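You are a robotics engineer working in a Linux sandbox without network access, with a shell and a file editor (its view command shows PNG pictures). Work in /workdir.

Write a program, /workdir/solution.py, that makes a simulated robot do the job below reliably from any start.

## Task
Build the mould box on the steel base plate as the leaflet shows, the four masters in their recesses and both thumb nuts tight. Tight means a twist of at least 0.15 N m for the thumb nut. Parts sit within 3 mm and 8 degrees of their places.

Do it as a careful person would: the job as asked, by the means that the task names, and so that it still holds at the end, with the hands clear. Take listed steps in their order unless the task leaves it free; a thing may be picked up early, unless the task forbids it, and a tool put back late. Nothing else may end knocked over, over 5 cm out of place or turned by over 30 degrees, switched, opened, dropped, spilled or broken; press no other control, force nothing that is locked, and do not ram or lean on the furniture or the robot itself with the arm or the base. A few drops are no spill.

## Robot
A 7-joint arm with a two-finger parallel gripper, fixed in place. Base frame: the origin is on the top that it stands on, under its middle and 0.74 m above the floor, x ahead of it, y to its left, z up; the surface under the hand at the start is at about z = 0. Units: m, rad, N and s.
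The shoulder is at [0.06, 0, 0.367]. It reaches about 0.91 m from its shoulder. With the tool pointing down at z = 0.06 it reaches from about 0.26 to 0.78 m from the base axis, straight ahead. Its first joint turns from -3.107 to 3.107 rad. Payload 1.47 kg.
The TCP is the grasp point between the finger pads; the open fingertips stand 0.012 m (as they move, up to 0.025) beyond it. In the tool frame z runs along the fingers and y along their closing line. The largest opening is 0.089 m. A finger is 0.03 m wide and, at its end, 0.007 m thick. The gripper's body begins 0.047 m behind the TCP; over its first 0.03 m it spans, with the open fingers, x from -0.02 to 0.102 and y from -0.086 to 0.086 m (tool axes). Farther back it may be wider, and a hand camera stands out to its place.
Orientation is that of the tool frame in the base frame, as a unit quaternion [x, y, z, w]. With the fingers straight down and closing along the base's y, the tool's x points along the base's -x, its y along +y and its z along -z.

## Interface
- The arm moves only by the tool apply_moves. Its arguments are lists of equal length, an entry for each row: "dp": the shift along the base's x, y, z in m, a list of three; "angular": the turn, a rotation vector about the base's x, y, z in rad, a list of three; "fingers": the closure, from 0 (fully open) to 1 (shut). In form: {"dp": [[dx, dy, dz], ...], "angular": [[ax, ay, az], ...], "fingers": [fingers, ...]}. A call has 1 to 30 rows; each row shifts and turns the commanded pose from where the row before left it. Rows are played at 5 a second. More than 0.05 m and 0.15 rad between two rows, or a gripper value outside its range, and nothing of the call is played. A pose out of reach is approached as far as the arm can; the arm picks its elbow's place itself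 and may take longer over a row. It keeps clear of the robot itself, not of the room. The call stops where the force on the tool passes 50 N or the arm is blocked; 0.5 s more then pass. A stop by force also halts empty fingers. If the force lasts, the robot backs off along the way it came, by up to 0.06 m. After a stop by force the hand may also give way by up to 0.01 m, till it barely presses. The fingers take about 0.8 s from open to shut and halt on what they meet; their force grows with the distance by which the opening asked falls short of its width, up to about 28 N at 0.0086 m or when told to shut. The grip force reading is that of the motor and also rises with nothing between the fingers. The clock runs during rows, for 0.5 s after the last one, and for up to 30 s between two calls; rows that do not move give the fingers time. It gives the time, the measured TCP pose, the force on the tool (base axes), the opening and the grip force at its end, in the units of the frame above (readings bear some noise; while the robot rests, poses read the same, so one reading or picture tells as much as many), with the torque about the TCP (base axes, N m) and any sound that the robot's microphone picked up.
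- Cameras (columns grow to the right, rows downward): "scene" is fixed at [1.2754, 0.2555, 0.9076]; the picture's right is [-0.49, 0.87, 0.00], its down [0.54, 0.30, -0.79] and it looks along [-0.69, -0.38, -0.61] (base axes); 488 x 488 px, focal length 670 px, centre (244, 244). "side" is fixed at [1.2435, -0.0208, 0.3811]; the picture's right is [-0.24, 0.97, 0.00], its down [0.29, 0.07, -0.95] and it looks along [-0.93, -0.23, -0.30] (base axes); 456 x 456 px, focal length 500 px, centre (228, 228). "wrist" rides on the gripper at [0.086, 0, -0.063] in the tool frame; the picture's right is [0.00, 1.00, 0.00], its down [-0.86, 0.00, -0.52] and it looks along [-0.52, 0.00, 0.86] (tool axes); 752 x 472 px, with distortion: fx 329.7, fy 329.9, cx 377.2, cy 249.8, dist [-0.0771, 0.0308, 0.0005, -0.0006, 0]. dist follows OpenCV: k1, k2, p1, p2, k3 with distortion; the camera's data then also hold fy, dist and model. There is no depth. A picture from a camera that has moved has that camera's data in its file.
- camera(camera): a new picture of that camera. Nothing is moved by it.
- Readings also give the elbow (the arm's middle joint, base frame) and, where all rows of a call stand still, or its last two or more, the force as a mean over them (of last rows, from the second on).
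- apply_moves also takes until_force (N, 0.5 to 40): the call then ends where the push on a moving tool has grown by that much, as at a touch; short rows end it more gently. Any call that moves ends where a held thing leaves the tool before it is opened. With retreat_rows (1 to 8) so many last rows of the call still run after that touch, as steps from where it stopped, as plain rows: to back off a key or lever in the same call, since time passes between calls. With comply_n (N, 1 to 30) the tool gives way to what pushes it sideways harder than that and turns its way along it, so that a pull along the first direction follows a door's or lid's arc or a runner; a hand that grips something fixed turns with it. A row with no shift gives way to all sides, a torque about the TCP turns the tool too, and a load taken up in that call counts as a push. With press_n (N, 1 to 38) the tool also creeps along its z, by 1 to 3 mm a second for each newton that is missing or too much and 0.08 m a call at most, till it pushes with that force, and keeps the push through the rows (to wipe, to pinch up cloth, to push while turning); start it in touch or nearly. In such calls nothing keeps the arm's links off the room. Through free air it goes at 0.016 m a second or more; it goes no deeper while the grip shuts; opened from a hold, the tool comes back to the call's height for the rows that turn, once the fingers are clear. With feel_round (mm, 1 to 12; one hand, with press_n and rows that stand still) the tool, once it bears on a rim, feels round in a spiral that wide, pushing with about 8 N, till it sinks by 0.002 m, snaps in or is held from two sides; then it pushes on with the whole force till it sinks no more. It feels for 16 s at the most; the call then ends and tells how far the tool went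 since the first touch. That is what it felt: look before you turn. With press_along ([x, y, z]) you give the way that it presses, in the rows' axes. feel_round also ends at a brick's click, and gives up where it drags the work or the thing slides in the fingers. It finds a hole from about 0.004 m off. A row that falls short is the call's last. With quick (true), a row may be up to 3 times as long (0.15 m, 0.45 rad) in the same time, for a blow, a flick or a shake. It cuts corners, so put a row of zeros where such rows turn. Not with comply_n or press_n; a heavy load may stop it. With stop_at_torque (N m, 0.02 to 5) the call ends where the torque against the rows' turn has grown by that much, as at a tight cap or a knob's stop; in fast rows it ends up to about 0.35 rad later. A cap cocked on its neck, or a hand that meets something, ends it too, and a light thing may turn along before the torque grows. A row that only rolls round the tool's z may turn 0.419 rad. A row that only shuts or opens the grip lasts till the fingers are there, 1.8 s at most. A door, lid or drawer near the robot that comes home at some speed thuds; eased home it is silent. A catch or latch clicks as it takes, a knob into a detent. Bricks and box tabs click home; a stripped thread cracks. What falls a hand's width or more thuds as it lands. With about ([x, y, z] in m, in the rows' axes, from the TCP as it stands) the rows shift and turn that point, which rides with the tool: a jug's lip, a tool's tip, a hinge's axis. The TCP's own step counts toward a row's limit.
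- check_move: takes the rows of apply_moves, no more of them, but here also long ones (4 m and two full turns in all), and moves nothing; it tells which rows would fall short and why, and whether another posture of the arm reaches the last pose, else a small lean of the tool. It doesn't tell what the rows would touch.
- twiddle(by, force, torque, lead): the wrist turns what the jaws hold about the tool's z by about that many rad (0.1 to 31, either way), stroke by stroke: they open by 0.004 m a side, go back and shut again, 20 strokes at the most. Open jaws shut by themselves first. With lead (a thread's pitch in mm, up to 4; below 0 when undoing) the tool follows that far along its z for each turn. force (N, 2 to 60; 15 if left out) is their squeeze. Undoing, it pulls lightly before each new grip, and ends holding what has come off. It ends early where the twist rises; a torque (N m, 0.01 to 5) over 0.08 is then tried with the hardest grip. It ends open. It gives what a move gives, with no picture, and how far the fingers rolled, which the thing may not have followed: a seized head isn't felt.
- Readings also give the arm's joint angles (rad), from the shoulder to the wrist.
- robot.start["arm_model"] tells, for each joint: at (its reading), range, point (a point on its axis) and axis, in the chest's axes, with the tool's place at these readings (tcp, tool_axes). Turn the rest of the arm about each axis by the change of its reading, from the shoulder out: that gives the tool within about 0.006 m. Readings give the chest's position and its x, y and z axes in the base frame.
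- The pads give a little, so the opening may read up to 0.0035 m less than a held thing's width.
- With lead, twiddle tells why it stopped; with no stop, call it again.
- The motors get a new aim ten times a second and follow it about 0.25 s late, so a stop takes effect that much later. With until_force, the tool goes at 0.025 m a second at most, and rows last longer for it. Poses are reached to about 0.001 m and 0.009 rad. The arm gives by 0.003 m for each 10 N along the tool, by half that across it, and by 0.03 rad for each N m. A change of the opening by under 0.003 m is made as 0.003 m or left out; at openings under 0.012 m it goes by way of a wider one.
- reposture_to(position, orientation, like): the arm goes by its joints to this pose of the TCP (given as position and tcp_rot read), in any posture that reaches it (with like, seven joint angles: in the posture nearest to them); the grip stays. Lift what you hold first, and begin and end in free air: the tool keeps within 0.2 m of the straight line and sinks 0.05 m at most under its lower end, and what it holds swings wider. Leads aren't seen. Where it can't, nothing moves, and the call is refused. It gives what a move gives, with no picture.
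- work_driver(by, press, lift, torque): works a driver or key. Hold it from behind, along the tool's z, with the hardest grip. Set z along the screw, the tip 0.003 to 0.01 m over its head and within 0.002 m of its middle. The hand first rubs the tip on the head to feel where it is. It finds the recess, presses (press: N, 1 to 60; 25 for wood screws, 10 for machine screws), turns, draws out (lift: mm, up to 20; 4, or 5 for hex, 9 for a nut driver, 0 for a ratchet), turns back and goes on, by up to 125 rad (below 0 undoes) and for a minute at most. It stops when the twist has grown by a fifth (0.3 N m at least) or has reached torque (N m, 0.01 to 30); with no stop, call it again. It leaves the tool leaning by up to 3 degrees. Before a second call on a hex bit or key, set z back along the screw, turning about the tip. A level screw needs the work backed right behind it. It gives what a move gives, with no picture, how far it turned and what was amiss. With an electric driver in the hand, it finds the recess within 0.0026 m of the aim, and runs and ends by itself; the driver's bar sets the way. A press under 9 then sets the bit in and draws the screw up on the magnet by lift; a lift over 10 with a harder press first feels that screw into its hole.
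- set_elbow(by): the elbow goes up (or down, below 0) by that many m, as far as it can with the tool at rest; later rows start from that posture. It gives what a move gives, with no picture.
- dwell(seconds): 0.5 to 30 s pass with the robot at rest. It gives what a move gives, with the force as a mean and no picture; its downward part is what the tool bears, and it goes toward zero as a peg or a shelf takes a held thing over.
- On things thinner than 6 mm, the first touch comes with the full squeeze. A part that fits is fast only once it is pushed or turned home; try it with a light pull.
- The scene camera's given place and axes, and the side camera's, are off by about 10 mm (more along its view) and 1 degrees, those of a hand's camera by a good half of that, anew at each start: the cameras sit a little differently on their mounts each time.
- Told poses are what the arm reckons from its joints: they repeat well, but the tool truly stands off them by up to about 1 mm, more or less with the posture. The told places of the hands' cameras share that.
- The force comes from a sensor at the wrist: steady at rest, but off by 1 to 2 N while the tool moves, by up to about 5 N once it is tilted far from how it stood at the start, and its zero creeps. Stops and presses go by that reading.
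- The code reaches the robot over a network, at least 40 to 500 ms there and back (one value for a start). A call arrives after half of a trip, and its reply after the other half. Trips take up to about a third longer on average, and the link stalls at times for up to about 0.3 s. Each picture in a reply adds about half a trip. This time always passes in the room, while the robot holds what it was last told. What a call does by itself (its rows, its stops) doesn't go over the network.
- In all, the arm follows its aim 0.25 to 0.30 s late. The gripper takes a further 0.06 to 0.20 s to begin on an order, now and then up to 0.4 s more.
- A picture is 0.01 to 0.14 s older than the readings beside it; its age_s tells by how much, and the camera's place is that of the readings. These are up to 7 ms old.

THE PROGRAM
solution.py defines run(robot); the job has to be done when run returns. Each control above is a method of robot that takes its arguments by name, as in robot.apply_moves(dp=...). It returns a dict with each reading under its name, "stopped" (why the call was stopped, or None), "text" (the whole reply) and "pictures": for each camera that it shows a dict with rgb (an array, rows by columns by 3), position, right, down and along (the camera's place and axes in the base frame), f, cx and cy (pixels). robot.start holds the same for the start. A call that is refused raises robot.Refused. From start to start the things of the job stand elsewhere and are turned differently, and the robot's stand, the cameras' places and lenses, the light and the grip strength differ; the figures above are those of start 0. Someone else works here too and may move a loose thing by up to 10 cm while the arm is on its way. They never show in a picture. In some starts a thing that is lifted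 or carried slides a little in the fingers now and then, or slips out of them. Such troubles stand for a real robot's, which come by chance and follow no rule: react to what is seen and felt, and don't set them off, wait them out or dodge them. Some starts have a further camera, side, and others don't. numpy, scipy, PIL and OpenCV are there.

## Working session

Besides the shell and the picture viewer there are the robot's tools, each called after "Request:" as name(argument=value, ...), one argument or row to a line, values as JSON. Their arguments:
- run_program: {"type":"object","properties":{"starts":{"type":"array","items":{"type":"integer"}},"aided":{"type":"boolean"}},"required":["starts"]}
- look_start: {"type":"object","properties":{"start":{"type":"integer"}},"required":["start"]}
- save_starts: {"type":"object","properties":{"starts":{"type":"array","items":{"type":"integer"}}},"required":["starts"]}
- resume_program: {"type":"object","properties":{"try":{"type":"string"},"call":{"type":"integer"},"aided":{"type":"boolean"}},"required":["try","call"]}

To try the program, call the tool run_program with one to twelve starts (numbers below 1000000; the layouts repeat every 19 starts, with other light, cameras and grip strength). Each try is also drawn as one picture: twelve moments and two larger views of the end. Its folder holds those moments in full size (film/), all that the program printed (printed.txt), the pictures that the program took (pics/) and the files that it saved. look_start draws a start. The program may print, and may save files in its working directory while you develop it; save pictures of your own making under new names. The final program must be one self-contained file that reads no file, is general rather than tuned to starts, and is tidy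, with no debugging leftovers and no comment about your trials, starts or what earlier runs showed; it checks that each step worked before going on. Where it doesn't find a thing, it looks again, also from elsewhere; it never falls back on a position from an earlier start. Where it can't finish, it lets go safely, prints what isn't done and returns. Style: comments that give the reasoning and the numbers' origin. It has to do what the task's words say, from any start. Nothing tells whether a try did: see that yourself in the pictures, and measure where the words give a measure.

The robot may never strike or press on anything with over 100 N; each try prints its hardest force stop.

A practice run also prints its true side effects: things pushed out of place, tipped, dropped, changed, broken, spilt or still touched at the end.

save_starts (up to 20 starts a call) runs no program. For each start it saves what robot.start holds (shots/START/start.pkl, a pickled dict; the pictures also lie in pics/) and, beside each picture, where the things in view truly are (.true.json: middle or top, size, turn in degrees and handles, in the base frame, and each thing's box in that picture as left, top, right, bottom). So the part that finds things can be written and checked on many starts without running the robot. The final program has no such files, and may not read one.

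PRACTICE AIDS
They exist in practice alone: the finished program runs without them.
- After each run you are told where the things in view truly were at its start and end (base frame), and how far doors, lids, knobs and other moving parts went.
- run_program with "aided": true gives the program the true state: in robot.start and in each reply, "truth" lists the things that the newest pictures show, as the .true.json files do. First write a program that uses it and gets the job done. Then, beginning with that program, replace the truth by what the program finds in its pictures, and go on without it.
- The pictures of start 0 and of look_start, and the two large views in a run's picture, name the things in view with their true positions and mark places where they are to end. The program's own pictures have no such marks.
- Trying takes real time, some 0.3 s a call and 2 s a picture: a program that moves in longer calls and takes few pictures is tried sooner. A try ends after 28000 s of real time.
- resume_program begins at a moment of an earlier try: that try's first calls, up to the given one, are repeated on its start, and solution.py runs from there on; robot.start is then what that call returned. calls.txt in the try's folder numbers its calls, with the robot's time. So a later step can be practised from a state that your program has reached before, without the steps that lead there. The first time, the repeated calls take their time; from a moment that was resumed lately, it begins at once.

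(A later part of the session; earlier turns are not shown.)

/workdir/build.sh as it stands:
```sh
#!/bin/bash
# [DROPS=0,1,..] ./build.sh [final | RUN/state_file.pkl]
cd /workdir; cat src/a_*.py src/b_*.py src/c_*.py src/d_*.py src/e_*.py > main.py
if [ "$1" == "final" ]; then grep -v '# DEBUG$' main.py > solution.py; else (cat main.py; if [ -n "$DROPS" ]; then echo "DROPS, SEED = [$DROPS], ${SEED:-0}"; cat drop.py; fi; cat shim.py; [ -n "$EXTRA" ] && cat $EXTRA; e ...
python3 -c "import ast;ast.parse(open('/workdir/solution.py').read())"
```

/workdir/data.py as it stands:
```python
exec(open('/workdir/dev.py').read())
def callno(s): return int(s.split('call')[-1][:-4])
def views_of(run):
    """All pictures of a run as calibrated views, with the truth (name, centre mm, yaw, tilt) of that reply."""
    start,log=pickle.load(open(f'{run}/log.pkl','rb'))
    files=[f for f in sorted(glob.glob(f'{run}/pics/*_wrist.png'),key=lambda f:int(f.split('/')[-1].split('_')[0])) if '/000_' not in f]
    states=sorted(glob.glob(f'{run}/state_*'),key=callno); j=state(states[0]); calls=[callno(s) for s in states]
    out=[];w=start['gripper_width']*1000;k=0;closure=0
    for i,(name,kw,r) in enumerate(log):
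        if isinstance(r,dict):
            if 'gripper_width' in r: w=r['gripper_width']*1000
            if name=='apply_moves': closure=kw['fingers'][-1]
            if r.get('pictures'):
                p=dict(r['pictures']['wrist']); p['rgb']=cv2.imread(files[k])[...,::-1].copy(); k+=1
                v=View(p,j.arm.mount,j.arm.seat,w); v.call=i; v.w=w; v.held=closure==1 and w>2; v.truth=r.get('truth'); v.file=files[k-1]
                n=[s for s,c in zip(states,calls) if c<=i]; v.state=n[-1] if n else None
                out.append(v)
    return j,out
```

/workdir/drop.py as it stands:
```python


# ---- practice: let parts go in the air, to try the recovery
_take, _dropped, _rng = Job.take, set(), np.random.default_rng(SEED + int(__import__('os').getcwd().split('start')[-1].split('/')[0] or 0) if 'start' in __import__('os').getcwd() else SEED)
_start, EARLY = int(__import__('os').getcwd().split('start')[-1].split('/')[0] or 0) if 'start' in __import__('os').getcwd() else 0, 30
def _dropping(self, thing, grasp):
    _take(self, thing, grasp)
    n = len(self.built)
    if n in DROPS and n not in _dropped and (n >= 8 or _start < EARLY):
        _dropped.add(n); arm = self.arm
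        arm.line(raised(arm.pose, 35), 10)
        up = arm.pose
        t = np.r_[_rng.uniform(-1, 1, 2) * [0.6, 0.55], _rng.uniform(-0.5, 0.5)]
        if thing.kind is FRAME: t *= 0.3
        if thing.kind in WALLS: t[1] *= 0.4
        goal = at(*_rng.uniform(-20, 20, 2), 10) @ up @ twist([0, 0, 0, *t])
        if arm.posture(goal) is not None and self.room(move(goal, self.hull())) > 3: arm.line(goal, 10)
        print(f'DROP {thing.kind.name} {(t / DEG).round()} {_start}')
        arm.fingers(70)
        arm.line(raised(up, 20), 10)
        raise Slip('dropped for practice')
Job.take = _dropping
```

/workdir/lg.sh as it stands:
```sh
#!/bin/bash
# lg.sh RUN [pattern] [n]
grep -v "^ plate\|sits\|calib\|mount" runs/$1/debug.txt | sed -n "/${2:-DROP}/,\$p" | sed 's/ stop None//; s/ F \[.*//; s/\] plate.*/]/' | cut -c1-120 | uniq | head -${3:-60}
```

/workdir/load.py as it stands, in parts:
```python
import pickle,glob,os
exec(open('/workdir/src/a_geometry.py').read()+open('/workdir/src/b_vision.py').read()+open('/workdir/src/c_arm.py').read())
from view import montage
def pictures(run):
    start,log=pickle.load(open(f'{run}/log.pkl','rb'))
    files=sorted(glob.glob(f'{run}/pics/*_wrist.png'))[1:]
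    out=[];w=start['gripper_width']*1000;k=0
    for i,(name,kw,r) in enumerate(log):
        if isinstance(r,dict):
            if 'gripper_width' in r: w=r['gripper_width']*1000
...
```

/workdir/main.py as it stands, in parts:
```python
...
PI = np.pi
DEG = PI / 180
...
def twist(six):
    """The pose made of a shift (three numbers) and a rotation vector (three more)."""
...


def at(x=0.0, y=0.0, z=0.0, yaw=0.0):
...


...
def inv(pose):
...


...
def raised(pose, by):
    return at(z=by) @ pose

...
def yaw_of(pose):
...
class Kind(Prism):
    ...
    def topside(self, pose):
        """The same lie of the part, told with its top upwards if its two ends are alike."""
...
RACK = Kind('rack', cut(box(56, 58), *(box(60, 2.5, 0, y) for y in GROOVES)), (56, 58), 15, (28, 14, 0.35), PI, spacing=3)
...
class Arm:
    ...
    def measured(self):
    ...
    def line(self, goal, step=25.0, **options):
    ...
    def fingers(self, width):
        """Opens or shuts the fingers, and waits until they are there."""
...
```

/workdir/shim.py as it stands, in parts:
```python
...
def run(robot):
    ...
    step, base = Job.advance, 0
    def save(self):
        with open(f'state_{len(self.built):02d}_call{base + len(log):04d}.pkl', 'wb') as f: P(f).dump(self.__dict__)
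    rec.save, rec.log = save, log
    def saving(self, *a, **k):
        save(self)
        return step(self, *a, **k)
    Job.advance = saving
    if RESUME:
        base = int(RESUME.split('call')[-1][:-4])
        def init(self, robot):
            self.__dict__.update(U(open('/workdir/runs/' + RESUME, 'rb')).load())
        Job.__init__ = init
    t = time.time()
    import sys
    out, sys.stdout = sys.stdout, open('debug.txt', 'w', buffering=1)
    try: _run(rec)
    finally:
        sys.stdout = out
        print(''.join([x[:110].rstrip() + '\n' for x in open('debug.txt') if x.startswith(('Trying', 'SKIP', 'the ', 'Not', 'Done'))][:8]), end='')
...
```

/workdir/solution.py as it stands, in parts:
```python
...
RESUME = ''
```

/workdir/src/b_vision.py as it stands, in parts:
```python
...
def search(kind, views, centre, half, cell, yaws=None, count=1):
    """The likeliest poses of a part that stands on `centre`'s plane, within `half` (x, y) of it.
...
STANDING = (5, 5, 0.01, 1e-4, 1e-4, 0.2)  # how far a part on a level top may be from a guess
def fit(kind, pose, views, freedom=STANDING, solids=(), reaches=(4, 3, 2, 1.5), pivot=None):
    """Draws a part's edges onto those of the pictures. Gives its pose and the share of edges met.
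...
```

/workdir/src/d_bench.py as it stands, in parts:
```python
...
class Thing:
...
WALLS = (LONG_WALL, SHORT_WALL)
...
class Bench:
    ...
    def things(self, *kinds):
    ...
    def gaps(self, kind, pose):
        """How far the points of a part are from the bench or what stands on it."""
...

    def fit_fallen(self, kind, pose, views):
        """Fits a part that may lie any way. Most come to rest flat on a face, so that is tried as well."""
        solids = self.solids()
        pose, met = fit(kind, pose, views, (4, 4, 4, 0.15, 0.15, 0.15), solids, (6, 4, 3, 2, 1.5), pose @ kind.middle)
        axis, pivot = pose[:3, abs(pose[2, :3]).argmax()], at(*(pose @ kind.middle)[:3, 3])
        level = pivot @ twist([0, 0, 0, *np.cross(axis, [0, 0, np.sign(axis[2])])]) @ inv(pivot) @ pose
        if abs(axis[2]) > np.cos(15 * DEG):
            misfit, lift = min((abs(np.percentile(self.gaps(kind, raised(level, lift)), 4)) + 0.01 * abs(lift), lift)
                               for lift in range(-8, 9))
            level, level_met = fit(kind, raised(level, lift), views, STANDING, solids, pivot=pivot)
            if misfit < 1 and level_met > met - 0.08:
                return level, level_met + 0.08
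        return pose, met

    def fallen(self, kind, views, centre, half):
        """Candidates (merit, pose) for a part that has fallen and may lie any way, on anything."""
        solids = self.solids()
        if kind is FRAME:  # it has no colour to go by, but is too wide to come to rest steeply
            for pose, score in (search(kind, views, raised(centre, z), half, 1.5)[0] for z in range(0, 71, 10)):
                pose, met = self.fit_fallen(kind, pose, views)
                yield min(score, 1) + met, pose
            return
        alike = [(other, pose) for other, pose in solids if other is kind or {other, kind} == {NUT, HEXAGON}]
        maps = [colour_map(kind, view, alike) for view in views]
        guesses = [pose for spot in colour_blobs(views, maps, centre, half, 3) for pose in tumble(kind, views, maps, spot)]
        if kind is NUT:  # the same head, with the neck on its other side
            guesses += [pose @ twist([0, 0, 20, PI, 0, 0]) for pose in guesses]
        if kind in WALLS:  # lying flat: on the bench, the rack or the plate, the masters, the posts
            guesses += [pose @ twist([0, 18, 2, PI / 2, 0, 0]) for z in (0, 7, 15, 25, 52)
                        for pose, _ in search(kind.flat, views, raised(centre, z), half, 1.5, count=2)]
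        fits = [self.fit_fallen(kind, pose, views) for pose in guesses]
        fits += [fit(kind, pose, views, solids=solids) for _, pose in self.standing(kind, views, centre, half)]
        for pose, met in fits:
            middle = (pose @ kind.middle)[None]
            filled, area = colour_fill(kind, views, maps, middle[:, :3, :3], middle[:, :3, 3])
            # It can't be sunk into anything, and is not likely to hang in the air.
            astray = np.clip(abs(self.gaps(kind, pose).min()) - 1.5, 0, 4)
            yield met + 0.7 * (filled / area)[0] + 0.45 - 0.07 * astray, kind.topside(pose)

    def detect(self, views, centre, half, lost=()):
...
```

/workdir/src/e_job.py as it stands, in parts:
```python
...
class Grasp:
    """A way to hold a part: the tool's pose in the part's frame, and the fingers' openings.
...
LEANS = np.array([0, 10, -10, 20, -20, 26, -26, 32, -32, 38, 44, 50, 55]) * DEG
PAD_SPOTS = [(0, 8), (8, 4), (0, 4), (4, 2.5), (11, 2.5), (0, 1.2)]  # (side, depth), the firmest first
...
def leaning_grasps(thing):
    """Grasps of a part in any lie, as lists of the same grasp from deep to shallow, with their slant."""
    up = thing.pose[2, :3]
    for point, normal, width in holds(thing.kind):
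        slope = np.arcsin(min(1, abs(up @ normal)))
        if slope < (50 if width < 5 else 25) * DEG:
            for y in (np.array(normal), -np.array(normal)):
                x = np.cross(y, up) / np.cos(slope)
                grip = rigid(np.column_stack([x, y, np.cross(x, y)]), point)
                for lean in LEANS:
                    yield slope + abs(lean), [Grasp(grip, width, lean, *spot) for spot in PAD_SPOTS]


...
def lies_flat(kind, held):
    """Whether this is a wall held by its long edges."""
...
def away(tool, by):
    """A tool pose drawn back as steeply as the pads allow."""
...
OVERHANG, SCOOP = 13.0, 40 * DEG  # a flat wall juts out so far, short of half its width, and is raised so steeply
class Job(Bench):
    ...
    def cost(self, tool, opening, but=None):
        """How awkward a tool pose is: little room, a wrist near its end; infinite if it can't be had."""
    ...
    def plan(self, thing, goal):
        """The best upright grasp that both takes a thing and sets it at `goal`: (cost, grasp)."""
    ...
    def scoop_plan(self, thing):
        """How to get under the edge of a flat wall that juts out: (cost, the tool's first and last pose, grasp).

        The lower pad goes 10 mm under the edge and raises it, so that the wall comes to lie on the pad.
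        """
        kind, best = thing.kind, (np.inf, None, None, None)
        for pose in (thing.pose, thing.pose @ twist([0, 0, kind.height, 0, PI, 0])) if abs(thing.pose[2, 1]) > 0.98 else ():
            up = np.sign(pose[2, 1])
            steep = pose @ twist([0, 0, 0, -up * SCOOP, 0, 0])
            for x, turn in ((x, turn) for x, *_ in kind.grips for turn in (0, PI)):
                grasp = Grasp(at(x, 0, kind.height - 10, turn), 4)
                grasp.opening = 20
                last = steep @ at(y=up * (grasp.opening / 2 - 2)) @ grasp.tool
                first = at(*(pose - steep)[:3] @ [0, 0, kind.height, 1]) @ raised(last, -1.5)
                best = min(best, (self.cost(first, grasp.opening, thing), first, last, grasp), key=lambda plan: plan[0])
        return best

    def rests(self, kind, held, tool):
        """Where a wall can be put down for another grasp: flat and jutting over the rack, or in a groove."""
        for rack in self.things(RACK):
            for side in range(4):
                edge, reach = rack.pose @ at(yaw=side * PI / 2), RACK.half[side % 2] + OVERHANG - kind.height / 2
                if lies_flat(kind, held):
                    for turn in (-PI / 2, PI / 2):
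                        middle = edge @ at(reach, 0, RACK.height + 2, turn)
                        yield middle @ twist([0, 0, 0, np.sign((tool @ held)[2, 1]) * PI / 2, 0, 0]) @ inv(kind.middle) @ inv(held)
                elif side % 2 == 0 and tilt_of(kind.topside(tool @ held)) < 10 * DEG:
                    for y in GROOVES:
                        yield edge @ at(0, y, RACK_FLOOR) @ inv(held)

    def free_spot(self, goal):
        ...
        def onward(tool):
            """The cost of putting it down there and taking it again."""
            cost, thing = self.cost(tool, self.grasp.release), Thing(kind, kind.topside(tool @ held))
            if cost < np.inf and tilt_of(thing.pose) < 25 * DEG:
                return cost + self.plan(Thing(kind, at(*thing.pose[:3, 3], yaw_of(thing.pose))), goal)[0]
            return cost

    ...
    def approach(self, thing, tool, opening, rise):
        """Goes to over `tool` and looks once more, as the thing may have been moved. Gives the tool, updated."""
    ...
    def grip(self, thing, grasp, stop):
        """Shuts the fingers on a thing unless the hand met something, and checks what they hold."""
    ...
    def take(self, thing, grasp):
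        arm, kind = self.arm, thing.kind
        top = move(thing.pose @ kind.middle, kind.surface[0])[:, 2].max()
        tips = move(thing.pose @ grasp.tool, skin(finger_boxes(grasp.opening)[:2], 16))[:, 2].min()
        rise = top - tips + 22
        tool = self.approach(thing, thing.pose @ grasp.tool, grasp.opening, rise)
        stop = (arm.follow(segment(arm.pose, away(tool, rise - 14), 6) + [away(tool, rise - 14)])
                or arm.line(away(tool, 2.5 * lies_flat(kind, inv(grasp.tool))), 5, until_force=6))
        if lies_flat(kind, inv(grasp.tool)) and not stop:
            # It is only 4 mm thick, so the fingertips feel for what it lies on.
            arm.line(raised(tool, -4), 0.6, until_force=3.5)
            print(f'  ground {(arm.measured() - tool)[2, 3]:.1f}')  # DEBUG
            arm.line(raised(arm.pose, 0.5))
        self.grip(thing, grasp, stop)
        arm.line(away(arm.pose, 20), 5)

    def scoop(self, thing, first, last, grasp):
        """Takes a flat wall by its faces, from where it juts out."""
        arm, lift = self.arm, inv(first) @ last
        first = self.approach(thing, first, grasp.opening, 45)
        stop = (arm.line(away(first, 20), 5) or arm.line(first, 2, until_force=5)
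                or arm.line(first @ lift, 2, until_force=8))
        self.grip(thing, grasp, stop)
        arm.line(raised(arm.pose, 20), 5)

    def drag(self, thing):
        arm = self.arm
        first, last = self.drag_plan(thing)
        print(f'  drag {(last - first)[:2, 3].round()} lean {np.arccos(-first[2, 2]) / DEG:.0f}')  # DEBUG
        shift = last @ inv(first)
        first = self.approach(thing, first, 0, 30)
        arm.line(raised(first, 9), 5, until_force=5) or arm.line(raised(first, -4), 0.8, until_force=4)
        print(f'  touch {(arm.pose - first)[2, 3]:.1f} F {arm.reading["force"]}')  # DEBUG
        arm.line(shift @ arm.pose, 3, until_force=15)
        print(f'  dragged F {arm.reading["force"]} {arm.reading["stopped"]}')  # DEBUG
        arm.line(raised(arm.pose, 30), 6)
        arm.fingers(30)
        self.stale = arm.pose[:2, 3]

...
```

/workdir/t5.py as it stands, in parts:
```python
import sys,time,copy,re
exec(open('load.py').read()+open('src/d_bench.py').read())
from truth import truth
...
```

View /workdir/start0/pics/000_scene.png

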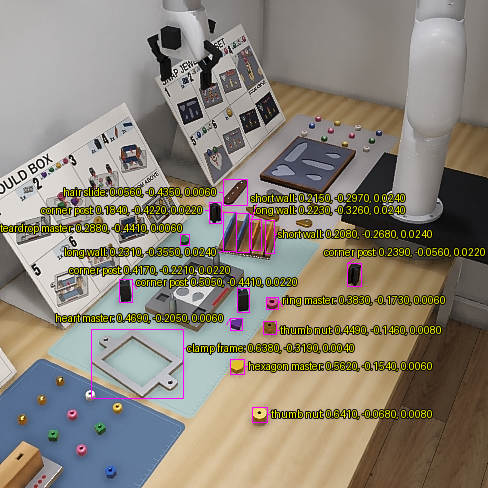

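```bash
cd /workdir; ls runs | tr '\n' ' '; echo; ls runs/019_start*/ | head -40; cat dev.py; cat tr.py
```

```text
002_start2 003_start2 004_start2 005_start0 005_start3 005_start5 006_start3 007_start3 008_start3 009_start3 010_start3 011_start3 012_start0 012_start1 012_start2 012_start4 012_start5 012_start6 012_start7 012_start8 013_start4 014_start10 014_start11 014_start12 014_start13 014_start14 014_start15 014_start16 014_start17 014_start18 014_start5 014_start9 015_start0 015_start12 015_start16 015_start17 015_start3 015_start9 016_start1 016_start10 016_start12 016_start14 016_start4 016_start6 017_start19 017_start20 017_start21 017_start22 017_start23 017_start24 018_start25 018_start26 018_start27 018_start28 018_start29 018_start30 019_start26 019_start29 019_start31 019_start32 019_start33 019_start34 
runs/019_start26/:
calls.txt
debug.txt
film
film.png
log.pkl
pics
printed.txt
solution.py
state_00_call0060.pkl
state_00_call0076.pkl
state_01_call0111.pkl
state_02_call0131.pkl
state_02_call0146.pkl
state_03_call0181.pkl
state_04_call0216.pkl
state_04_call0231.pkl
state_05_call0282.pkl
state_06_call0303.pkl
state_06_call0318.pkl
state_06_call0366.pkl
state_07_call0402.pkl
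state_07_call0420.pkl
state_08_call0471.pkl
state_08_call0501.pkl
state_09_call0552.pkl
state_10_call0603.pkl
state_11_call0654.pkl
state_11_call0701.pkl
state_11_call0738.pkl
state_11_call0785.pkl
state_11_call0828.pkl
state_11_call0878.pkl
state_11_call0922.pkl
state_11_call0969.pkl
state_11_call1016.pkl
state_11_call1063.pkl
state_11_call1110.pkl
state_11_call1157.pkl
state_11_call1204.pkl
import pickle,glob,os,sys,time,re
exec(open('/workdir/main.py').read())
exec(open('/workdir/load.py').read().split('from view import montage')[1]); from view import montage
KINDS={k.name:k for k in [*STOCK,PLATE]}
def state(f):
    class U(pickle.Unpickler):
        def persistent_load(s,p): return None if p[0]=='robot' else STEPS[p[1]] if p[0]=='step' else KINDS[p[1]] if p[0]=='kind' else globals()[p[1]] if p[0]=='class' else Prism(box(*p[1]),p[1],p[2])
    j=Job.__new__(Job); j.__dict__.update(U(open(f,'rb')).load()); return j
def opened(run,n=None):
    s,l,P,seat=pictures(run); j=state(sorted(glob.glob(f'{run}/state_{"%02d"%n if n is not None else ""}*'))[0])
    V=[View(p,j.arm.mount,j.arm.seat,p['w']) for p in P]
    return j,V,l
def draw(v,kind,pose,solids=(),sc=2,crop=None,im=None,col=(255,0,0),gamma=0.6):
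    if im is None: im=cv2.resize(((v.picture['rgb']/255.)**gamma*255).astype(np.uint8),None,fx=sc,fy=sc,interpolation=cv2.INTER_CUBIC)
    P,_=v.edge_points(kind,pose,solids); uv=(v.project(move(pose,P))+0.5)*sc-0.5
    for u in uv: cv2.circle(im,(int(u[0]*8),int(u[1]*8)),7,col,-1,cv2.LINE_AA,3)
    if crop:
        c=np.clip((v.project(move(pose,[0,0,kind.height/2]))*sc).astype(int),0,np.array(im.shape[1::-1])); im=cv2.copyMakeBorder(im,crop,crop,crop,crop,0)[c[1]:c[1]+2*crop,c[0]:c[0]+2*crop]
    return im
np.set_printoptions(suppress=True,linewidth=150)
import pickle,sys,numpy as np
from scipy.spatial.transform import Rotation as R
np.set_printoptions(suppress=True,linewidth=200)
run,name,t0,t1=sys.argv[1],sys.argv[2],float(sys.argv[3]),float(sys.argv[4])
s,l=pickle.load(open(f'runs/{run}/log.pkl','rb'))
for i,(n,kw,r) in enumerate(l):
    if isinstance(r,dict) and 'position' in r and t0<=r['time_s']<=t1:
        p=np.array(r['position'])*1000; M=R.from_quat(r['tcp_rot']).as_matrix()
        T=sorted([t for t in r.get('truth') or [] if name in t['name']],key=lambda t:np.linalg.norm(np.array(t['centre'])*1000-p))[:1]
        print(i,n[:5],round(r['time_s']),p.round(1),'z',M[:,2].round(2),'w',round(r['gripper_width']*1000,1),'F',r['force'],(r['stopped'] or '')[:12],*[((np.array(t['centre'])*1000).round().tolist(),t['yaw'],t['tilt']) for t in T])
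```

```bash
cd /workdir; cp -r src src_v4; python3 - <<'EOF'
import re
p='src/e_job.py'; s=open(p).read()
def rep(a,b):
    global s
    assert s.count(a)==1,(s.count(a),a); s=s.replace(a,b)

# flat walls: only the tips beside the edges
rep("""                for lean in LEANS:
                    yield slope + abs(lean), [Grasp(grip, width, lean, *spot) for spot in PAD_SPOTS]
""","""                # A flat wall is 4 mm high, and the fingertips must not stand out under it.
                spots = PAD_SPOTS[-1:] if thing.kind in WALLS and normal[2] else PAD_SPOTS
                for lean in LEANS:
                    yield slope + abs(lean), [Grasp(grip, width, lean, *spot) for spot in spots]
""")
rep("""        \"\"\"How to get under the edge of a flat wall that juts out: (cost, the tool's first and last pose, grasp).

        The lower pad goes 10 mm under the edge and raises it, so that the wall comes to lie on the pad.
        \"\"\"
        kind, best = thing.kind, (np.inf, None, None, None)
""","""        \"\"\"How to get the lower pad 10 mm under the edge of a flat wall that juts out: (cost, tool, grasp).\"\"\"
        kind, best = thing.kind, (np.inf, None, None)
""")
rep("""                last = steep @ at(y=up * (grasp.opening / 2 - 2)) @ grasp.tool
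                first = at(*(pose - steep)[:3] @ [0, 0, kind.height, 1]) @ raised(last, -1.5)
                best = min(best, (self.cost(first, grasp.opening, thing), first, last, grasp), key=lambda plan: plan[0])
""","""                tool = steep @ at(y=up * (grasp.opening / 2 - 2)) @ grasp.tool
                tool = at(*(pose - steep)[:3] @ [0, 0, kind.height, 1]) @ raised(tool, -1.5)
                best = min(best, (self.cost(tool, grasp.opening, thing), tool, grasp), key=lambda plan: plan[0])
""")
rep("""        for rack in self.things(RACK):
            for side in range(4):
                edge, reach = rack.pose @ at(yaw=side * PI / 2), RACK.half[side % 2] + OVERHANG - kind.height / 2
                if lies_flat(kind, held):
                    for turn in (-PI / 2, PI / 2):
                        middle = edge @ at(reach, 0, RACK.height + 2, turn)
                        yield middle @ twist([0, 0, 0, np.sign((tool @ held)[2, 1]) * PI / 2, 0, 0]) @ inv(kind.middle) @ inv(held)
""","""        middle = tool @ held @ kind.middle
        centred = inv(at(*middle[:2, 3], 0, yaw_of(middle))) @ tool
        for rack in self.things(RACK):
            for side in range(4):
                edge, reach = rack.pose @ at(yaw=side * PI / 2), RACK.half[side % 2] + OVERHANG - kind.height / 2
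                if lies_flat(kind, held):
                    for turn in (-PI / 2, PI / 2):
                        yield edge @ at(reach, 0, RACK.height, turn) @ centred
""")
rep("cost, thing = self.cost(tool, self.grasp.release), Thing(kind, kind.topside(tool @ held))",
    "cost, thing = self.cost(raised(tool, 1), self.grasp.release), Thing(kind, kind.topside(tool @ held))")
rep("""            arm.line(raised(arm.pose, 0.5))
""","""            arm.line(raised(arm.pose, 1.5))  # they come 1.1 mm forward as they shut
""")
rep("""    def scoop(self, thing, first, last, grasp):
        \"\"\"Takes a flat wall by its faces, from where it juts out.\"\"\"
        arm, lift = self.arm, inv(first) @ last
        first = self.approach(thing, first, grasp.opening, 45)
        stop = (arm.line(away(first, 20), 5) or arm.line(first, 2, until_force=5)
                or arm.line(first @ lift, 2, until_force=8))
        self.grip(thing, grasp, stop)
        arm.line(raised(arm.pose, 20), 5)
""","""    def scoop(self, thing, tool, grasp):
        \"\"\"Takes a flat wall by its faces where it juts out. It swings into line with the pads as they rise.\"\"\"
        arm = self.arm
        tool = self.approach(thing, tool, grasp.opening, 45)
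        stop = arm.line(away(tool, 20), 5) or arm.line(tool, 2, until_force=5)
        if not stop:
            arm.fingers(0)
            print(f'  scoop {arm.width:.1f} F {arm.reading["force"]}')  # DEBUG
            arm.line(raised(tool, 35), 3)
        self.grip(thing, grasp, stop)
""")
rep("arm.line(shift @ arm.pose, 3, until_force=15)","arm.line(shift @ arm.pose, 3, press_n=8, press_along=[0, 0, -1])\n        arm.pose = arm.measured()")
open(p,'w').write(s)
EOF
./build.sh; for r in 26 29 31 32 33 34; do echo == $r; ls runs/019_start$r | grep state_ | tail -n +9 | tr '\n' ' ' | sed 's/state_//g; s/.pkl//g'; echo; ./lg.sh 019_start$r "DROP [sl].* wall" 14; done
```

```text
== 26
05_call0282 06_call0303 06_call0318 06_call0366 07_call0402 07_call0420 08_call0471 08_call0501 09_call0552 10_call0603 11_call0654 11_call0701 11_call0738 11_call0785 11_call0828 11_call0878 11_call0922 11_call0969 11_call1016 11_call1063 11_call1110 11_call1157 11_call1204 
DROP short wall [ 10.  10. -27.] 26
Trying again: dropped for practice.
  rack 1.73@309,-185,7/0 0.93@310,-107,7/0
  long wall 1.73@308,-230,24/0 1.00@297,-203,24/0 0.82@322,-139,24/0
  short wall 1.64@309,-139,24/0 1.22@295,-230,24/0 0.83@311,-203,24/0
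  long wall 1.68@308,-202,25/9 1.68@308,-202,25/9
  short wall 1.87@313,-166,17/90 1.87@313,-166,17/90
  short wall 0.82@310,-171,24/0
  short wall 1.67@314,-166,17/90 1.66@313,-166,17/90
short wall: cost 4.58 t 1010
  near: met 0.70 moved [-0.4 -0.1  0. ] 0.2
  grip 4.1 of 4 err [0.8 0.  0. ]
  held 0.86 [-0.3  0.6  0.1] [-0.   0.   0.1]
  lower short 0.1 err [ 0.3 -0.7]
== 29
04_call0279 05_call0330 06_call0351 06_call0366 06_call0415 07_call0451 07_call0469 08_call0520 08_call0550 09_call0601 10_call0652 11_call0703 11_call0751 11_call0797 11_call0847 11_call0894 11_call0941 11_call0988 11_call1035 11_call1082 11_call1129 11_call1176 11_call1223 11_call1270 
DROP short wall [-24.   2. -23.] 29
Trying again: dropped for practice.
  rack 1.76@256,-326,7/0 0.95@321,-330,7/0
  long wall 1.79@252,-371,24/0 1.25@255,-342,24/0 1.02@266,-282,24/0
  short wall 1.58@260,-281,24/0 1.20@266,-372,24/0 0.98@251,-341,24/0
  long wall 1.48@255,-343,24/10 1.47@255,-343,24/10
  short wall 1.74@327,-328,13/89 1.73@327,-328,13/89 1.73@327,-328,13/89
  short wall 0.55@264,-311,24/0
  short wall 1.82@327,-328,13/89 1.82@327,-328,13/89
short wall: cost 4.44 t 1184
  near: met 0.88 moved [-0.4  0.2  0. ] -0.7
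  grip 4.0 of 4 err [-0.1 -0.1 -0.2]
  held 0.79 [ 0.2  0.  -0.3] [ 0.  -0.1  0.5]
  lower short 0.4 err [0.  0.5]
== 31
06_call0285 07_call0303 08_call0339 08_call0369 09_call0420 10_call0471 11_call0523 11_call0570 11_call0620 11_call0663 11_call0707 11_call0754 11_call0797 11_call0828 11_call0859 11_call0903 11_call0944 11_call0985 11_call1022 
DROP short wall [-23.   2.  -7.] 31
Trying again: dropped for practice.
  rack 1.65@255,-271,7/0 0.89@249,-194,7/0
  long wall 1.84@258,-316,24/0 1.28@256,-286,24/0 1.14@237,-227,24/0
  short wall 1.68@251,-226,24/0 1.17@244,-317,24/0 0.97@243,-287,24/0
  long wall 1.60@256,-287,24/10 1.60@256,-287,24/9
  short wall 1.67@249,-255,17/85 1.65@249,-257,18/89
  short wall 0.64@249,-254,24/0
  short wall 1.50@249,-255,17/90 1.48@249,-257,19/90
short wall: cost 5.80 t 734
  near: met 0.78 moved [-0.   0.6  0. ] -0.8
  grip 4.0 of 4 err [-0.2  0.1 -0.3]
  held 0.80 [ 0.7 -0.3  0.1] [ 0.   0.  -0.2]
  lower short -0.1 err [ 0.  -0.4]
== 32
08_call0248 08_call0278 09_call0329 10_call0380 10_call0426 11_call0462 11_call0508 11_call0558 11_call0601 11_call0648 11_call0691 11_call0732 11_call0773 11_call0814 11_call0855 11_call0905 11_call0956 11_call1007 
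DROP short wall [-4.  2. 23.] 32
Trying again: dropped for practice.
  rack 1.63@209,-235,7/0 0.83@210,-160,7/0
  long wall 1.80@209,-280,24/0 1.19@209,-250,24/0 1.01@217,-190,24/0
  short wall 1.55@209,-190,24/0 1.23@222,-280,24/0 0.93@198,-250,24/0
  long wall 1.66@209,-252,24/10 1.66@209,-252,24/9
  short wall 1.71@209,-190,24/0 1.56@196,-218,11/90 1.49@198,-220,18/90
  short wall 0.76@198,-221,24/0
  short wall 1.52@198,-221,17/87 1.48@197,-220,11/89
short wall: cost 12.67 t 639
short wall: cost 12.64 t 639
long wall: cost 3.43 t 639
  near: met 0.81 moved [-0.4  0.4 -0.1] -0.3
  grip 3.9 of 4 err [-0.4 -0.3 -0.1]
== 33
07_call0254 07_call0272 08_call0323 08_call0353 09_call0404 10_call0455 11_call0506 11_call0550 11_call0597 11_call0647 11_call0690 11_call0727 11_call0774 11_call0815 11_call0858 11_call0905 11_call0948 11_call0995 11_call1038 
DROP short wall [-34.   9. -15.] 33
Trying again: dropped for practice.
  rack 1.70@268,-338,7/0 0.87@283,-412,8/0
  long wall 1.67@277,-382,24/0 1.31@271,-353,24/0 1.03@264,-293,24/0
  short wall 1.64@259,-294,24/0 1.14@290,-380,24/0 0.90@259,-356,24/0
  long wall 1.36@271,-354,24/11 1.34@271,-354,24/11
  short wall 1.64@275,-314,18/86 1.63@281,-308,4/90
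  short wall 0.48@276,-322,24/0
  short wall 1.58@280,-307,4/90 1.55@274,-314,18/84
short wall: cost 4.60 t 781
  near: met 0.80 moved [-1.1  0.1  0. ] -1.4
  grip 4.0 of 4 err [ 0.6 -0.3  0.5]
  held 0.67 [ 0.5 -0.2  0.2] [-0.   0.   0.4]
  lower short -0.3 err [0.9 0. ]
== 34
08_call0259 08_call0289 09_call0340 10_call0391 11_call0442 11_call0489 11_call0530 11_call0571 11_call0612 11_call0653 11_call0694 11_call0735 11_call0776 11_call0817 11_call0858 11_call0899 11_call0940 
DROP short wall [-11.  -1.  25.] 34
Trying again: dropped for practice.
  rack 1.82@257,-255,7/0 0.96@319,-255,7/0
  long wall 1.80@258,-300,24/0 1.22@257,-270,24/0 1.04@242,-210,24/0
  short wall 1.74@256,-210,24/0 1.17@244,-300,24/0 0.86@245,-270,24/0
  long wall 1.60@257,-271,24/10 1.60@257,-271,24/11
  short wall 1.83@333,-252,12/80 1.83@333,-252,12/80
  short wall 0.66@263,-241,24/0
  short wall 1.78@333,-252,13/81 1.78@333,-252,13/81
short wall: cost 4.20 t 628
  near: met 0.85 moved [-0.3 -0.2  0. ] 0.0
  grip 4.0 of 4 err [ 0.2  0.1 -0.1]
  held 0.85 [-0.9  0.9 -0.2] [ 0. -0.  0.]
  lower short 0.1 err [-0.4 -0. ]
```

```bash
cd /workdir; python3 - <<'EOF'
s=open('shim.py').read()
s=s.replace("""    if RESUME:
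        base = int(RESUME.split('call')[-1][:-4])
""","""    if RESUME:
        mine = [f for f in RESUME.split(',') if f.split('/')[0].split('_start')[1] == os.getcwd().split('_start')[-1].split('/')[0]] or RESUME.split(',')
        base = int(mine[0].split('call')[-1][:-4])
""").replace("'/workdir/runs/' + RESUME","'/workdir/runs/' + mine[0]")
open('shim.py','w').write(s)
EOF
./build.sh 019_start34/state_11_call0442.pkl,019_start31/state_11_call0523.pkl,019_start33/state_11_call0506.pkl,019_start32/state_11_call0462.pkl; tail -1 solution.py; grep -n "getcwd" drop.py | head -2; (timeout 3000 python3 ew.py > /tmp/ew.txt 2>&1 &)
```

```text
RESUME = '019_start34/state_11_call0442.pkl,019_start31/state_11_call0523.pkl,019_start33/state_11_call0506.pkl,019_start32/state_11_call0462.pkl'
4:_take, _dropped, _rng = Job.take, set(), np.random.default_rng(SEED + int(__import__('os').getcwd().split('start')[-1].split('/')[0] or 0) if 'start' in __import__('os').getcwd() else SEED)
5:_start, EARLY = int(__import__('os').getcwd().split('start')[-1].split('/')[0] or 0) if 'start' in __import__('os').getcwd() else 0, 30
```

Request:
resume_program(
  try="019_start34",
  call=442,
  aided=true,
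)

```text
start 34: the program ran to its end; ended at 1329 s after 223 calls; force stops 0; side effects: none; picture: runs/020_start34/film.png
truly, at the start (base frame, m): ring master middle [0.672, -0.055, 0.006], turned 8.0 degrees; hexagon master middle [0.676, -0.178, 0.006], turned -93.0 degrees; teardrop master middle [0.669, -0.109, 0.006], turned -122.0 degrees; heart master middle [0.495, -0.148, 0.006], turned 37.0 degrees; corner post middle [0.385, -0.137, 0.022], turned 85.0 degrees; corner post middle [0.343, -0.156, 0.022], turned -11.0 degrees; corner post middle [0.192, -0.383, 0.022], turned 105.0 degrees; corner post middle [0.238, -0.406, 0.022], turned 39.0 degrees; long wall middle [0.257, -0.27, 0.024], turned -179.0 degrees; long wall middle [0.258, -0.3, 0.024], turned -179.0 degrees; short wall middle [0.256, -0.21, 0.024], turned -179.0 degrees; short wall middle [0.256, -0.24, 0.024], turned -179.0 degrees; clamp frame middle [0.704, -0.309, 0.004], turned -91.0 degrees; thumb nut middle [0.597, -0.409, 0.008], turned -129.0 degrees; thumb nut middle [0.782, -0.162, 0.008], turned -180.0 degrees; mould box leaflet middle [0.474, -0.539, 0.133], turned -180.0 degrees
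truly, at the end (base frame, m): ring master middle [0.498, -0.292, 0.019], turned -83.0 degrees; hexagon master middle [0.45, -0.292, 0.019], turned -119.0 degrees; teardrop master middle [0.498, -0.257, 0.019], turned -90.0 degrees; heart master middle [0.45, -0.258, 0.019], turned -179.0 degrees; corner post middle [0.531, -0.318, 0.03], turned -90.0 degrees; corner post middle [0.417, -0.317, 0.03], turned 180.0 degrees; corner post middle [0.532, -0.232, 0.03], turned 0.0 degrees; corner post middle [0.417, -0.231, 0.03], turned 90.0 degrees; long wall middle [0.475, -0.231, 0.034], turned 180.0 degrees; long wall middle [0.475, -0.317, 0.034], turned 180.0 degrees; short wall middle [0.532, -0.275, 0.034], turned 90.0 degrees; short wall middle [0.418, -0.275, 0.034], turned 90.0 degrees; clamp frame middle [0.475, -0.274, 0.056], turned 0.0 degrees; thumb nut middle [0.557, -0.275, 0.073], turned 110.0 degrees; thumb nut middle [0.391, -0.275, 0.073], turned 151.0 degrees; moulding base plate middle [0.474, -0.275, 0.033], turned 180.0 degrees
Done.
real 523 cpu 70
```

```bash
cd /workdir; ./lg.sh 020_start34 "." 70; cat /tmp/ew.txt; pgrep -af ew.py
```

```text
  rack 1.96@257,-254,8/0 1.04@322,-254,8/0
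  short wall 0.79@247,-298,24/0 0.72@257,-207,24/0
  short wall 1.81@333,-251,12/80 1.81@333,-251,12/80
  short wall 0.92@269,-299,24/0 0.73@267,-269,24/0
  short wall 1.70@334,-252,13/79 1.70@334,-252,13/80
short wall: cost inf t 953
  awkward 2.2 of 42
  near: met 0.76 moved [1.  0.3 0.2] 0.0
  ground -3.7
  grip 36.0 of 36 err [-0.1  0.4  0.1]
  rests [inf inf 5.8 5.5 7.8 8.3 inf inf]
  put down at [ 257. -219.   19.] tilt 90 tool 12
  down 0.3
  rack 1.89@257,-254,7/0 0.87@194,-254,7/0
  short wall 0.95@259,-299,24/0 0.87@253,-268,24/0
  short wall 1.76@258,-199,17/90 1.75@258,-199,17/90
  short wall 0.74@256,-300,24/0 0.71@252,-238,24/0
  short wall 1.68@258,-200,18/90 1.67@258,-200,17/90
short wall: cost inf t 1060
  near: met 0.84 moved [ 0.4  0.  -0.5] -1.0
  scoop 8.4
  grip 4.0 of 4 err [-0.3 -0.  -0.8]
  held 0.85 [-0.8  0.8  0.1] [-0.   0.   0.2]
  lower short 0.0 err [-0.1  0.2]
clamp frame: cost 2.25 t 1137
  near: met 0.71 moved [ 0.6 -0.8  0. ] -0.1
  grip 14.8 of 15 err [ 0.2 -0.3 -0.4]
  held 0.78 [ 0.3  0.7 -0.2] [0.  0.1 0.2]
  lower short 0.3 err [ 0.2 -0.8]
thumb nut: cost 2.88 t 1178
  near: met 0.69 moved [-0.2  2.   0. ] -0.0
  grip 24.8 of 24.5 err [-0.2 -0.2  0.1]
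  held 0.78 [-0.2  0.8 -0.2] [ 0. -0. -0.]
  lower short 5.4 err [-0.4 -0.5]
thumb nut: cost inf t 1211
  awkward 1.8 of 1296
  near: met 0.74 moved [0.9 1.  0. ] -0.0
  grip 24.0 of 24.5 err [0.1 0.2 0.1]
  put down at [ 615. -185.    0.] tilt 2 tool 8
  down 0.0
  thumb nut 1.84@615,-184,8/0
thumb nut: cost 1.16 t 1275
  near: met 0.89 moved [-0.4 -0.3  0. ] -0.0
  grip 24.0 of 24.5 err [0.2 0.1 0.1]
  held 0.84 [-0.3  0.8 -0.2] [ 0.  0. -0.]
  lower short 5.0 err [-0.5  0.1]
Done.
26 501 z24/9 | BAD 1.92 [  4.4 -28.3  -7.4] 90 | BAD 1.57 [  4.5 -28.3  -7. ] 90
26 785 z17/90 | ok  1.86 [-0.5  0.4  0.3] 90 | BAD 1.71 [0.1 1.  3.4] 88
26 828 z17/90 | ok  1.81 [ 0.2 -0.2  0.7] 90 | BAD 1.70 [0.8 0.3 3.7] 89
29 703 z13/91 | BAD 1.62 [ 0.3  0.3 -3.2] 86 | ok  1.87 [ 0.2 -0.2 -0. ] 90
29 797 z10/107 | BAD 1.57 [-0.3 -0.7 -3. ] 85 | ok  1.78 [-0.2  0.3  0.3] 69
33 353 z17/90 | ok  1.59 [-1.   1.4  0.8] 86 | BAD 1.51 [-1.6  1.6  0.6] 90
33 647 z17/90 | BAD 1.39 [-1.5  0.7  2.9] 84 | ok  1.63 [-1.7  0.4  0.4] 90
33 858 z17/90 | BAD 1.70 [ 0.2 -0.1  1.1] 85 | ok  1.55 [-1.1  0.3  1.2] 88
41 36 37
```

```bash
cd /workdir; python3 - <<'EOF'
p='src/d_bench.py'; s=open(p).read()
def rep(a,b):
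    global s
    assert s.count(a)==1,(s.count(a),a); s=s.replace(a,b)
a=s.index("    def fit_fallen("); b=s.index("    def fallen(")
s=s[:a]+'''    def fit_fallen(self, kind, pose, views):
        """Fits (pose, merit) of a part that may lie any way. Most come to rest on a face, so that is tried too."""
        solids = self.solids()
        pose, met = fit(kind, pose, views, (4, 4, 4, 0.15, 0.15, 0.15), solids, (6, 4, 3, 2, 1.5), pose @ kind.middle)
        # It can't be sunk into anything, and is not likely to hang in the air.
        fits = [(pose, met - 0.07 * np.clip(abs(self.gaps(kind, pose).min()) - 1, 0, 4))]
        axis, pivot = pose[:3, abs(pose[2, :3]).argmax()], at(*(pose @ kind.middle)[:3, 3])
        level = pivot @ twist([0, 0, 0, *np.cross(axis, [0, 0, np.sign(axis[2])])]) @ inv(pivot) @ pose
        if abs(axis[2]) > np.cos(15 * DEG):
            misfit, lift = min((abs(np.percentile(self.gaps(kind, raised(level, lift)), 4)) + 0.01 * abs(lift), lift)
                               for lift in np.arange(-8, 8.1, 0.5))
            if misfit < 1:
                level, met = fit(kind, raised(level, lift), views, STANDING, solids, pivot=pivot)
                fits.append((level, met + 0.08))
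        return max(fits, key=lambda found: found[1])

'''+s[b:]
rep("""            # It can't be sunk into anything, and is not likely to hang in the air.
            astray = np.clip(abs(self.gaps(kind, pose).min()) - 1.5, 0, 4)
            yield met + 0.7 * (filled / area)[0] + 0.45 - 0.07 * astray, kind.topside(pose)
""","""            yield met + 0.7 * (filled / area)[0] + 0.45, kind.topside(pose)
""")
open(p,'w').write(s)
p='src/e_job.py'; s=open(p).read()
rep("arm.line(raised(tool, -4), 0.6, until_force=3.5)\n            print(f'  ground","arm.line(raised(tool, -8), 0.6, until_force=3.5)\n            print(f'  ground")
open(p,'w').write(s)
EOF
./build.sh 019_start31/state_11_call0523.pkl,019_start33/state_11_call0506.pkl,019_start32/state_11_call0462.pkl,019_start29/state_11_call0703.pkl;  (timeout 3000 python3 ew.py > /tmp/ew.txt 2>&1; timeout 3000 python3 ev.py > /tmp/ev.txt 2>&1 ) > /dev/null 2>&1 &
```

```text
(no output)
```

Request:
resume_program(
  try="019_start32",
  call=462,
  aided=true,
)

```text
start 32: the program ran to its end; ended at 1338 s after 190 calls; force stops 0; side effects: none; picture: runs/021_start32/film.png
truly, at the start (base frame, m): ring master middle [0.756, -0.101, 0.006], turned 3.0 degrees; hexagon master middle [0.567, -0.142, 0.006], turned -20.0 degrees; teardrop master middle [0.392, -0.127, 0.006], turned 40.0 degrees; corner post middle [0.214, -0.396, 0.022], turned -95.0 degrees; corner post middle [0.279, -0.116, 0.022], turned -10.0 degrees; corner post middle [0.243, -0.337, 0.022], turned 13.0 degrees; corner post middle [0.321, -0.38, 0.022], turned -143.0 degrees; long wall middle [0.209, -0.25, 0.024], turned 180.0 degrees; long wall middle [0.209, -0.28, 0.024], turned 180.0 degrees; short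 wall middle [0.209, -0.19, 0.024], turned 180.0 degrees; short wall middle [0.209, -0.22, 0.024], turned 180.0 degrees; clamp frame middle [0.62, -0.314, 0.004], turned 82.0 degrees; thumb nut middle [0.481, -0.104, 0.008], turned -168.0 degrees; thumb nut middle [0.541, -0.079, 0.008], turned 127.0 degrees
truly, at the end (base frame, m): ring master middle [0.447, -0.292, 0.019], turned -88.0 degrees; hexagon master middle [0.399, -0.292, 0.019], turned -60.0 degrees; teardrop master middle [0.447, -0.258, 0.019], turned -89.0 degrees; heart master middle [0.399, -0.258, 0.019], turned 180.0 degrees; corner post middle [0.481, -0.318, 0.03], turned -91.0 degrees; corner post middle [0.366, -0.233, 0.03], turned 90.0 degrees; corner post middle [0.366, -0.318, 0.03], turned -180.0 degrees; corner post middle [0.48, -0.232, 0.03], turned 0.0 degrees; long wall middle [0.422, -0.233, 0.034], turned -180.0 degrees; long wall middle [0.423, -0.319, 0.034], turned -180.0 degrees; short wall middle [0.48, -0.276, 0.034], turned 91.0 degrees; short wall middle [0.366, -0.275, 0.034], turned 91.0 degrees; clamp frame middle [0.423, -0.275, 0.056], turned -180.0 degrees; thumb nut middle [0.34, -0.275, 0.073], turned 162.0 degrees; thumb nut middle [0.506, -0.275, 0.073], turned 95.0 degrees; moulding base plate middle [0.423, -0.275, 0.033], turned -180.0 degrees
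Done.
real 513 cpu 56
```

```bash
cd /workdir; ./lg.sh 021_start32 "." 26; cat /tmp/ew.txt /tmp/ev.txt; pgrep -af "e[wv].py"
```

```text
  rack 1.89@209,-234,7/0 0.88@272,-235,7/0
  short wall 0.86@203,-250,24/0 0.68@196,-278,24/0
  short wall 1.53@198,-219,17/90 1.53@198,-219,17/90
  short wall 0.76@199,-248,24/0 0.74@198,-220,24/0
  short wall 1.59@198,-220,17/90 1.59@198,-220,17/90
short wall: cost inf t 1025
  awkward 3.8 of 78
  near: met 0.82 moved [ 0.7 -0.   0. ] -1.1
  ground -1.8
  grip 36.1 of 36 err [-0.6  0.9 -0.2]
  rests [inf inf inf inf 6.1 inf inf inf]
  put down at [ 176. -234.   17.] tilt 90 tool 0
  down -0.1
  rack 1.89@208,-234,7/0 0.92@272,-235,7/0
  short wall 0.66@203,-278,24/0 0.61@197,-249,24/0
  short wall 1.38@156,-234,17/90 1.38@156,-235,17/90
  short wall 0.89@202,-189,24/0 0.60@218,-219,24/0
  short wall 1.61@157,-234,17/90 1.60@157,-234,17/90
short wall: cost inf t 1129
  near: met 0.78 moved [ 0.4 -0.   1.2] -0.6
  scoop 8.7
  grip 3.9 of 4 err [-0.6 -0.7 -0.7]
  held 0.71 [ 0.1 -0.8  0.2] [0.  0.  0.4]
  lower short 1.1 err [ 0.5 -0.6]
clamp frame: cost 2.08 t 1210
  near: met 0.67 moved [-0.1  0.9 -0. ] 0.0
26 501 z24/9 | BAD 1.92 [  4.4 -28.3  -7.2] 90 | BAD 1.57 [  4.5 -28.3  -7. ] 90
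26 785 z17/90 | ok  1.86 [-0.5  0.4  0.3] 90 | BAD 1.71 [0.1 1.  3.4] 88
26 828 z17/90 | ok  1.80 [ 0.1 -0.2  0. ] 90 | BAD 1.70 [0.8 0.3 3.8] 89
29 703 z13/91 | BAD 1.59 [ 0.3  0.3 -3.2] 86 | ok  1.87 [ 0.2 -0.2 -0. ] 90
29 797 z10/107 | BAD 1.55 [-1.6 -1.4 -8. ] 90 | ok  1.78 [-0.2  0.3  0.3] 69
33 353 z17/90 | ok  1.59 [-1.   1.4  0.8] 86 | BAD 1.52 [-1.6  1.6  0.5] 90
33 647 z17/90 | BAD 1.39 [-1.5  0.7  2.9] 84 | ok  1.64 [-1.7  0.4  0.4] 90
33 858 z17/90 | BAD 1.70 [ 0.2 -0.1  1.1] 85 | ok  1.57 [-1.1 -0.6 -0.3] 90
41 36 37
4 BAD corner f 1.52 e7.9 tilt 90/65 z10 other 1.37 wrong 1.08 9s
60 out corner f 1.79 e999.0 tilt 0/0 z10 other 0.00 wrong 1.79 12s
18 BAD heart  f 1.31 e5.8 tilt 0/90 z6 other 1.31 wrong 0.74 9s
23 BAD long w f 0.62 e27.3 tilt 90/9 z31 other 0.00 wrong 0.62 10s
67 BAD short  f 1.50 e5.5 tilt 56/54 z29 other 1.26 wrong 0.83 13s
15 ok  teardr f 1.32 e1.5 tilt 88/90 z7 other 0.97 wrong 0.23 10s
2 BAD thumb  f 1.49 e2.5 tilt 18/48 z9 other 1.45 wrong 0.27 8s
20 BAD thumb  f 1.50 e1.9 tilt 143/90 z14 other 1.48 wrong 0.12 11s
58 BAD thumb  f 1.56 e1.7 tilt 126/90 z14 other 1.50 wrong 0.00 10s
68 of 75
```

```bash
cd /workdir; grep -h -B1 "twiddle" runs/01[2-4]*/debug.txt | grep -v "^--" | sed 's/ F \[.*//; s/the twist at the wrist rose to the torque asked for/TQ/; s/ err.*//' | tr '\n' '|' | sed 's/  */ /g; s/| lower/\n/g' | cut -c1-170 | head -40; python3 - <<'EOF'
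import pickle,glob
for f in sorted(glob.glob('/workdir/runs/014*/log.pkl'))[:1]:
    s,l=pickle.load(open(f,'rb'))
    for n,kw,r in l:
        if n=='twiddle': print(r['text'][-620:].replace('\n',' | ') if r['stopped'] else '', r['wrist_torque'], r['gripper_width'])
EOF
python3 - <<'EOF'
import pickle,re,numpy as np
R=pickle.load(open('/tmp/ev.pkl','rb'))
print(sorted([float(re.search(r'wrong (\S+)',l).group(1)) for n,l,p in R if 'wrong' in l])[-14:])
print(sorted([float(l.split(' e')[0].split()[-1]) for n,l,p in R if l.startswith('ok')])[:10])
EOF
```

```text
[1.08, 1.12, 1.13, 1.15, 1.16, 1.16, 1.18, 1.18, 1.21, 1.29, 1.33, 1.33, 1.51, 1.79]
[1.32, 1.42, 1.42, 1.43, 1.43, 1.45, 1.47, 1.48, 1.48, 1.49]
```

```bash
cd /workdir; grep -l twiddle runs/*/calls.txt | tr '\n' ' '; python3 - <<'EOF'
import pickle,glob,numpy as np
k=0
for f in sorted(glob.glob('/workdir/runs/*/log.pkl')):
    s,l=pickle.load(open(f,'rb'))
    out=[];prev=None
    for n,kw,r in l:
        if n=='twiddle':
            out.append(f"{(r['position'][2]-prev['position'][2])*1000:.1f}/{r.get('fingers rolled')}/{r['time_s']-prev['time_s']:.0f}s{'S' if r['stopped'] else ''}")
            if r['stopped'] and k<1: k+=1; print(kw,r['text'].replace('\n',' | ')[:900])
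        if isinstance(r,dict) and 'position' in r: prev=r
    if out: print(f.split('/')[-2],out)
EOF
```

```text
runs/011_start3/calls.txt Traceback (most recent call last):
  File "<stdin>", line 4, in <module>
ValueError: too many values to unpack (expected 2)
```

```bash
cd /workdir; grep twiddle runs/011_start3/calls.txt | cut -c1-200; grep -i -A3 "twiddle\|rolled" runs/011_start3/printed.txt | cut -c1-420 | head -30
```

```text
372 791.7 s twiddle
373 852.6 s twiddle
374 885.5 s twiddle
410 1014.1 s twiddle
411 1082.2 s twiddle
  twiddle -0.4 time_s: 791.7
position: [0.5054, -0.0491, 0.0919]
tcp_rot: [0.181, 0.983, 0.005, 0.002]
force: [-0.1, -0.5, 0.5]
--
fingers rolled: 18.675
strokes: 7
  twiddle -1.2 time_s: 852.6
position: [0.5048, -0.0489, 0.0907]
tcp_rot: [0.186, 0.983, 0.001, 0.006]
force: [-0.1, -0.5, 0.5]
--
fingers rolled: 15.708
strokes: 6
  twiddle -0.6 time_s: 885.5
position: [0.5051, -0.0494, 0.0901]
tcp_rot: [0.826, -0.564, 0.0, -0.006]
force: [0.0, -0.4, 0.6]
--
fingers rolled: 2.321
strokes: 4
stopped: the twist at the wrist rose to the torque asked for
  sits 0.73 [-0.42 -0.11 -0.83] [-0.1 -0.3 -0. ]
--
  twiddle -3.4 time_s: 1014.1
position: [0.6235, -0.1645, 0.0894]
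tcp_rot: [0.221, 0.975, 0.001, 0.006]
force: [-0.1, -0.4, 0.8]
--
fingers rolled: 19.024
```

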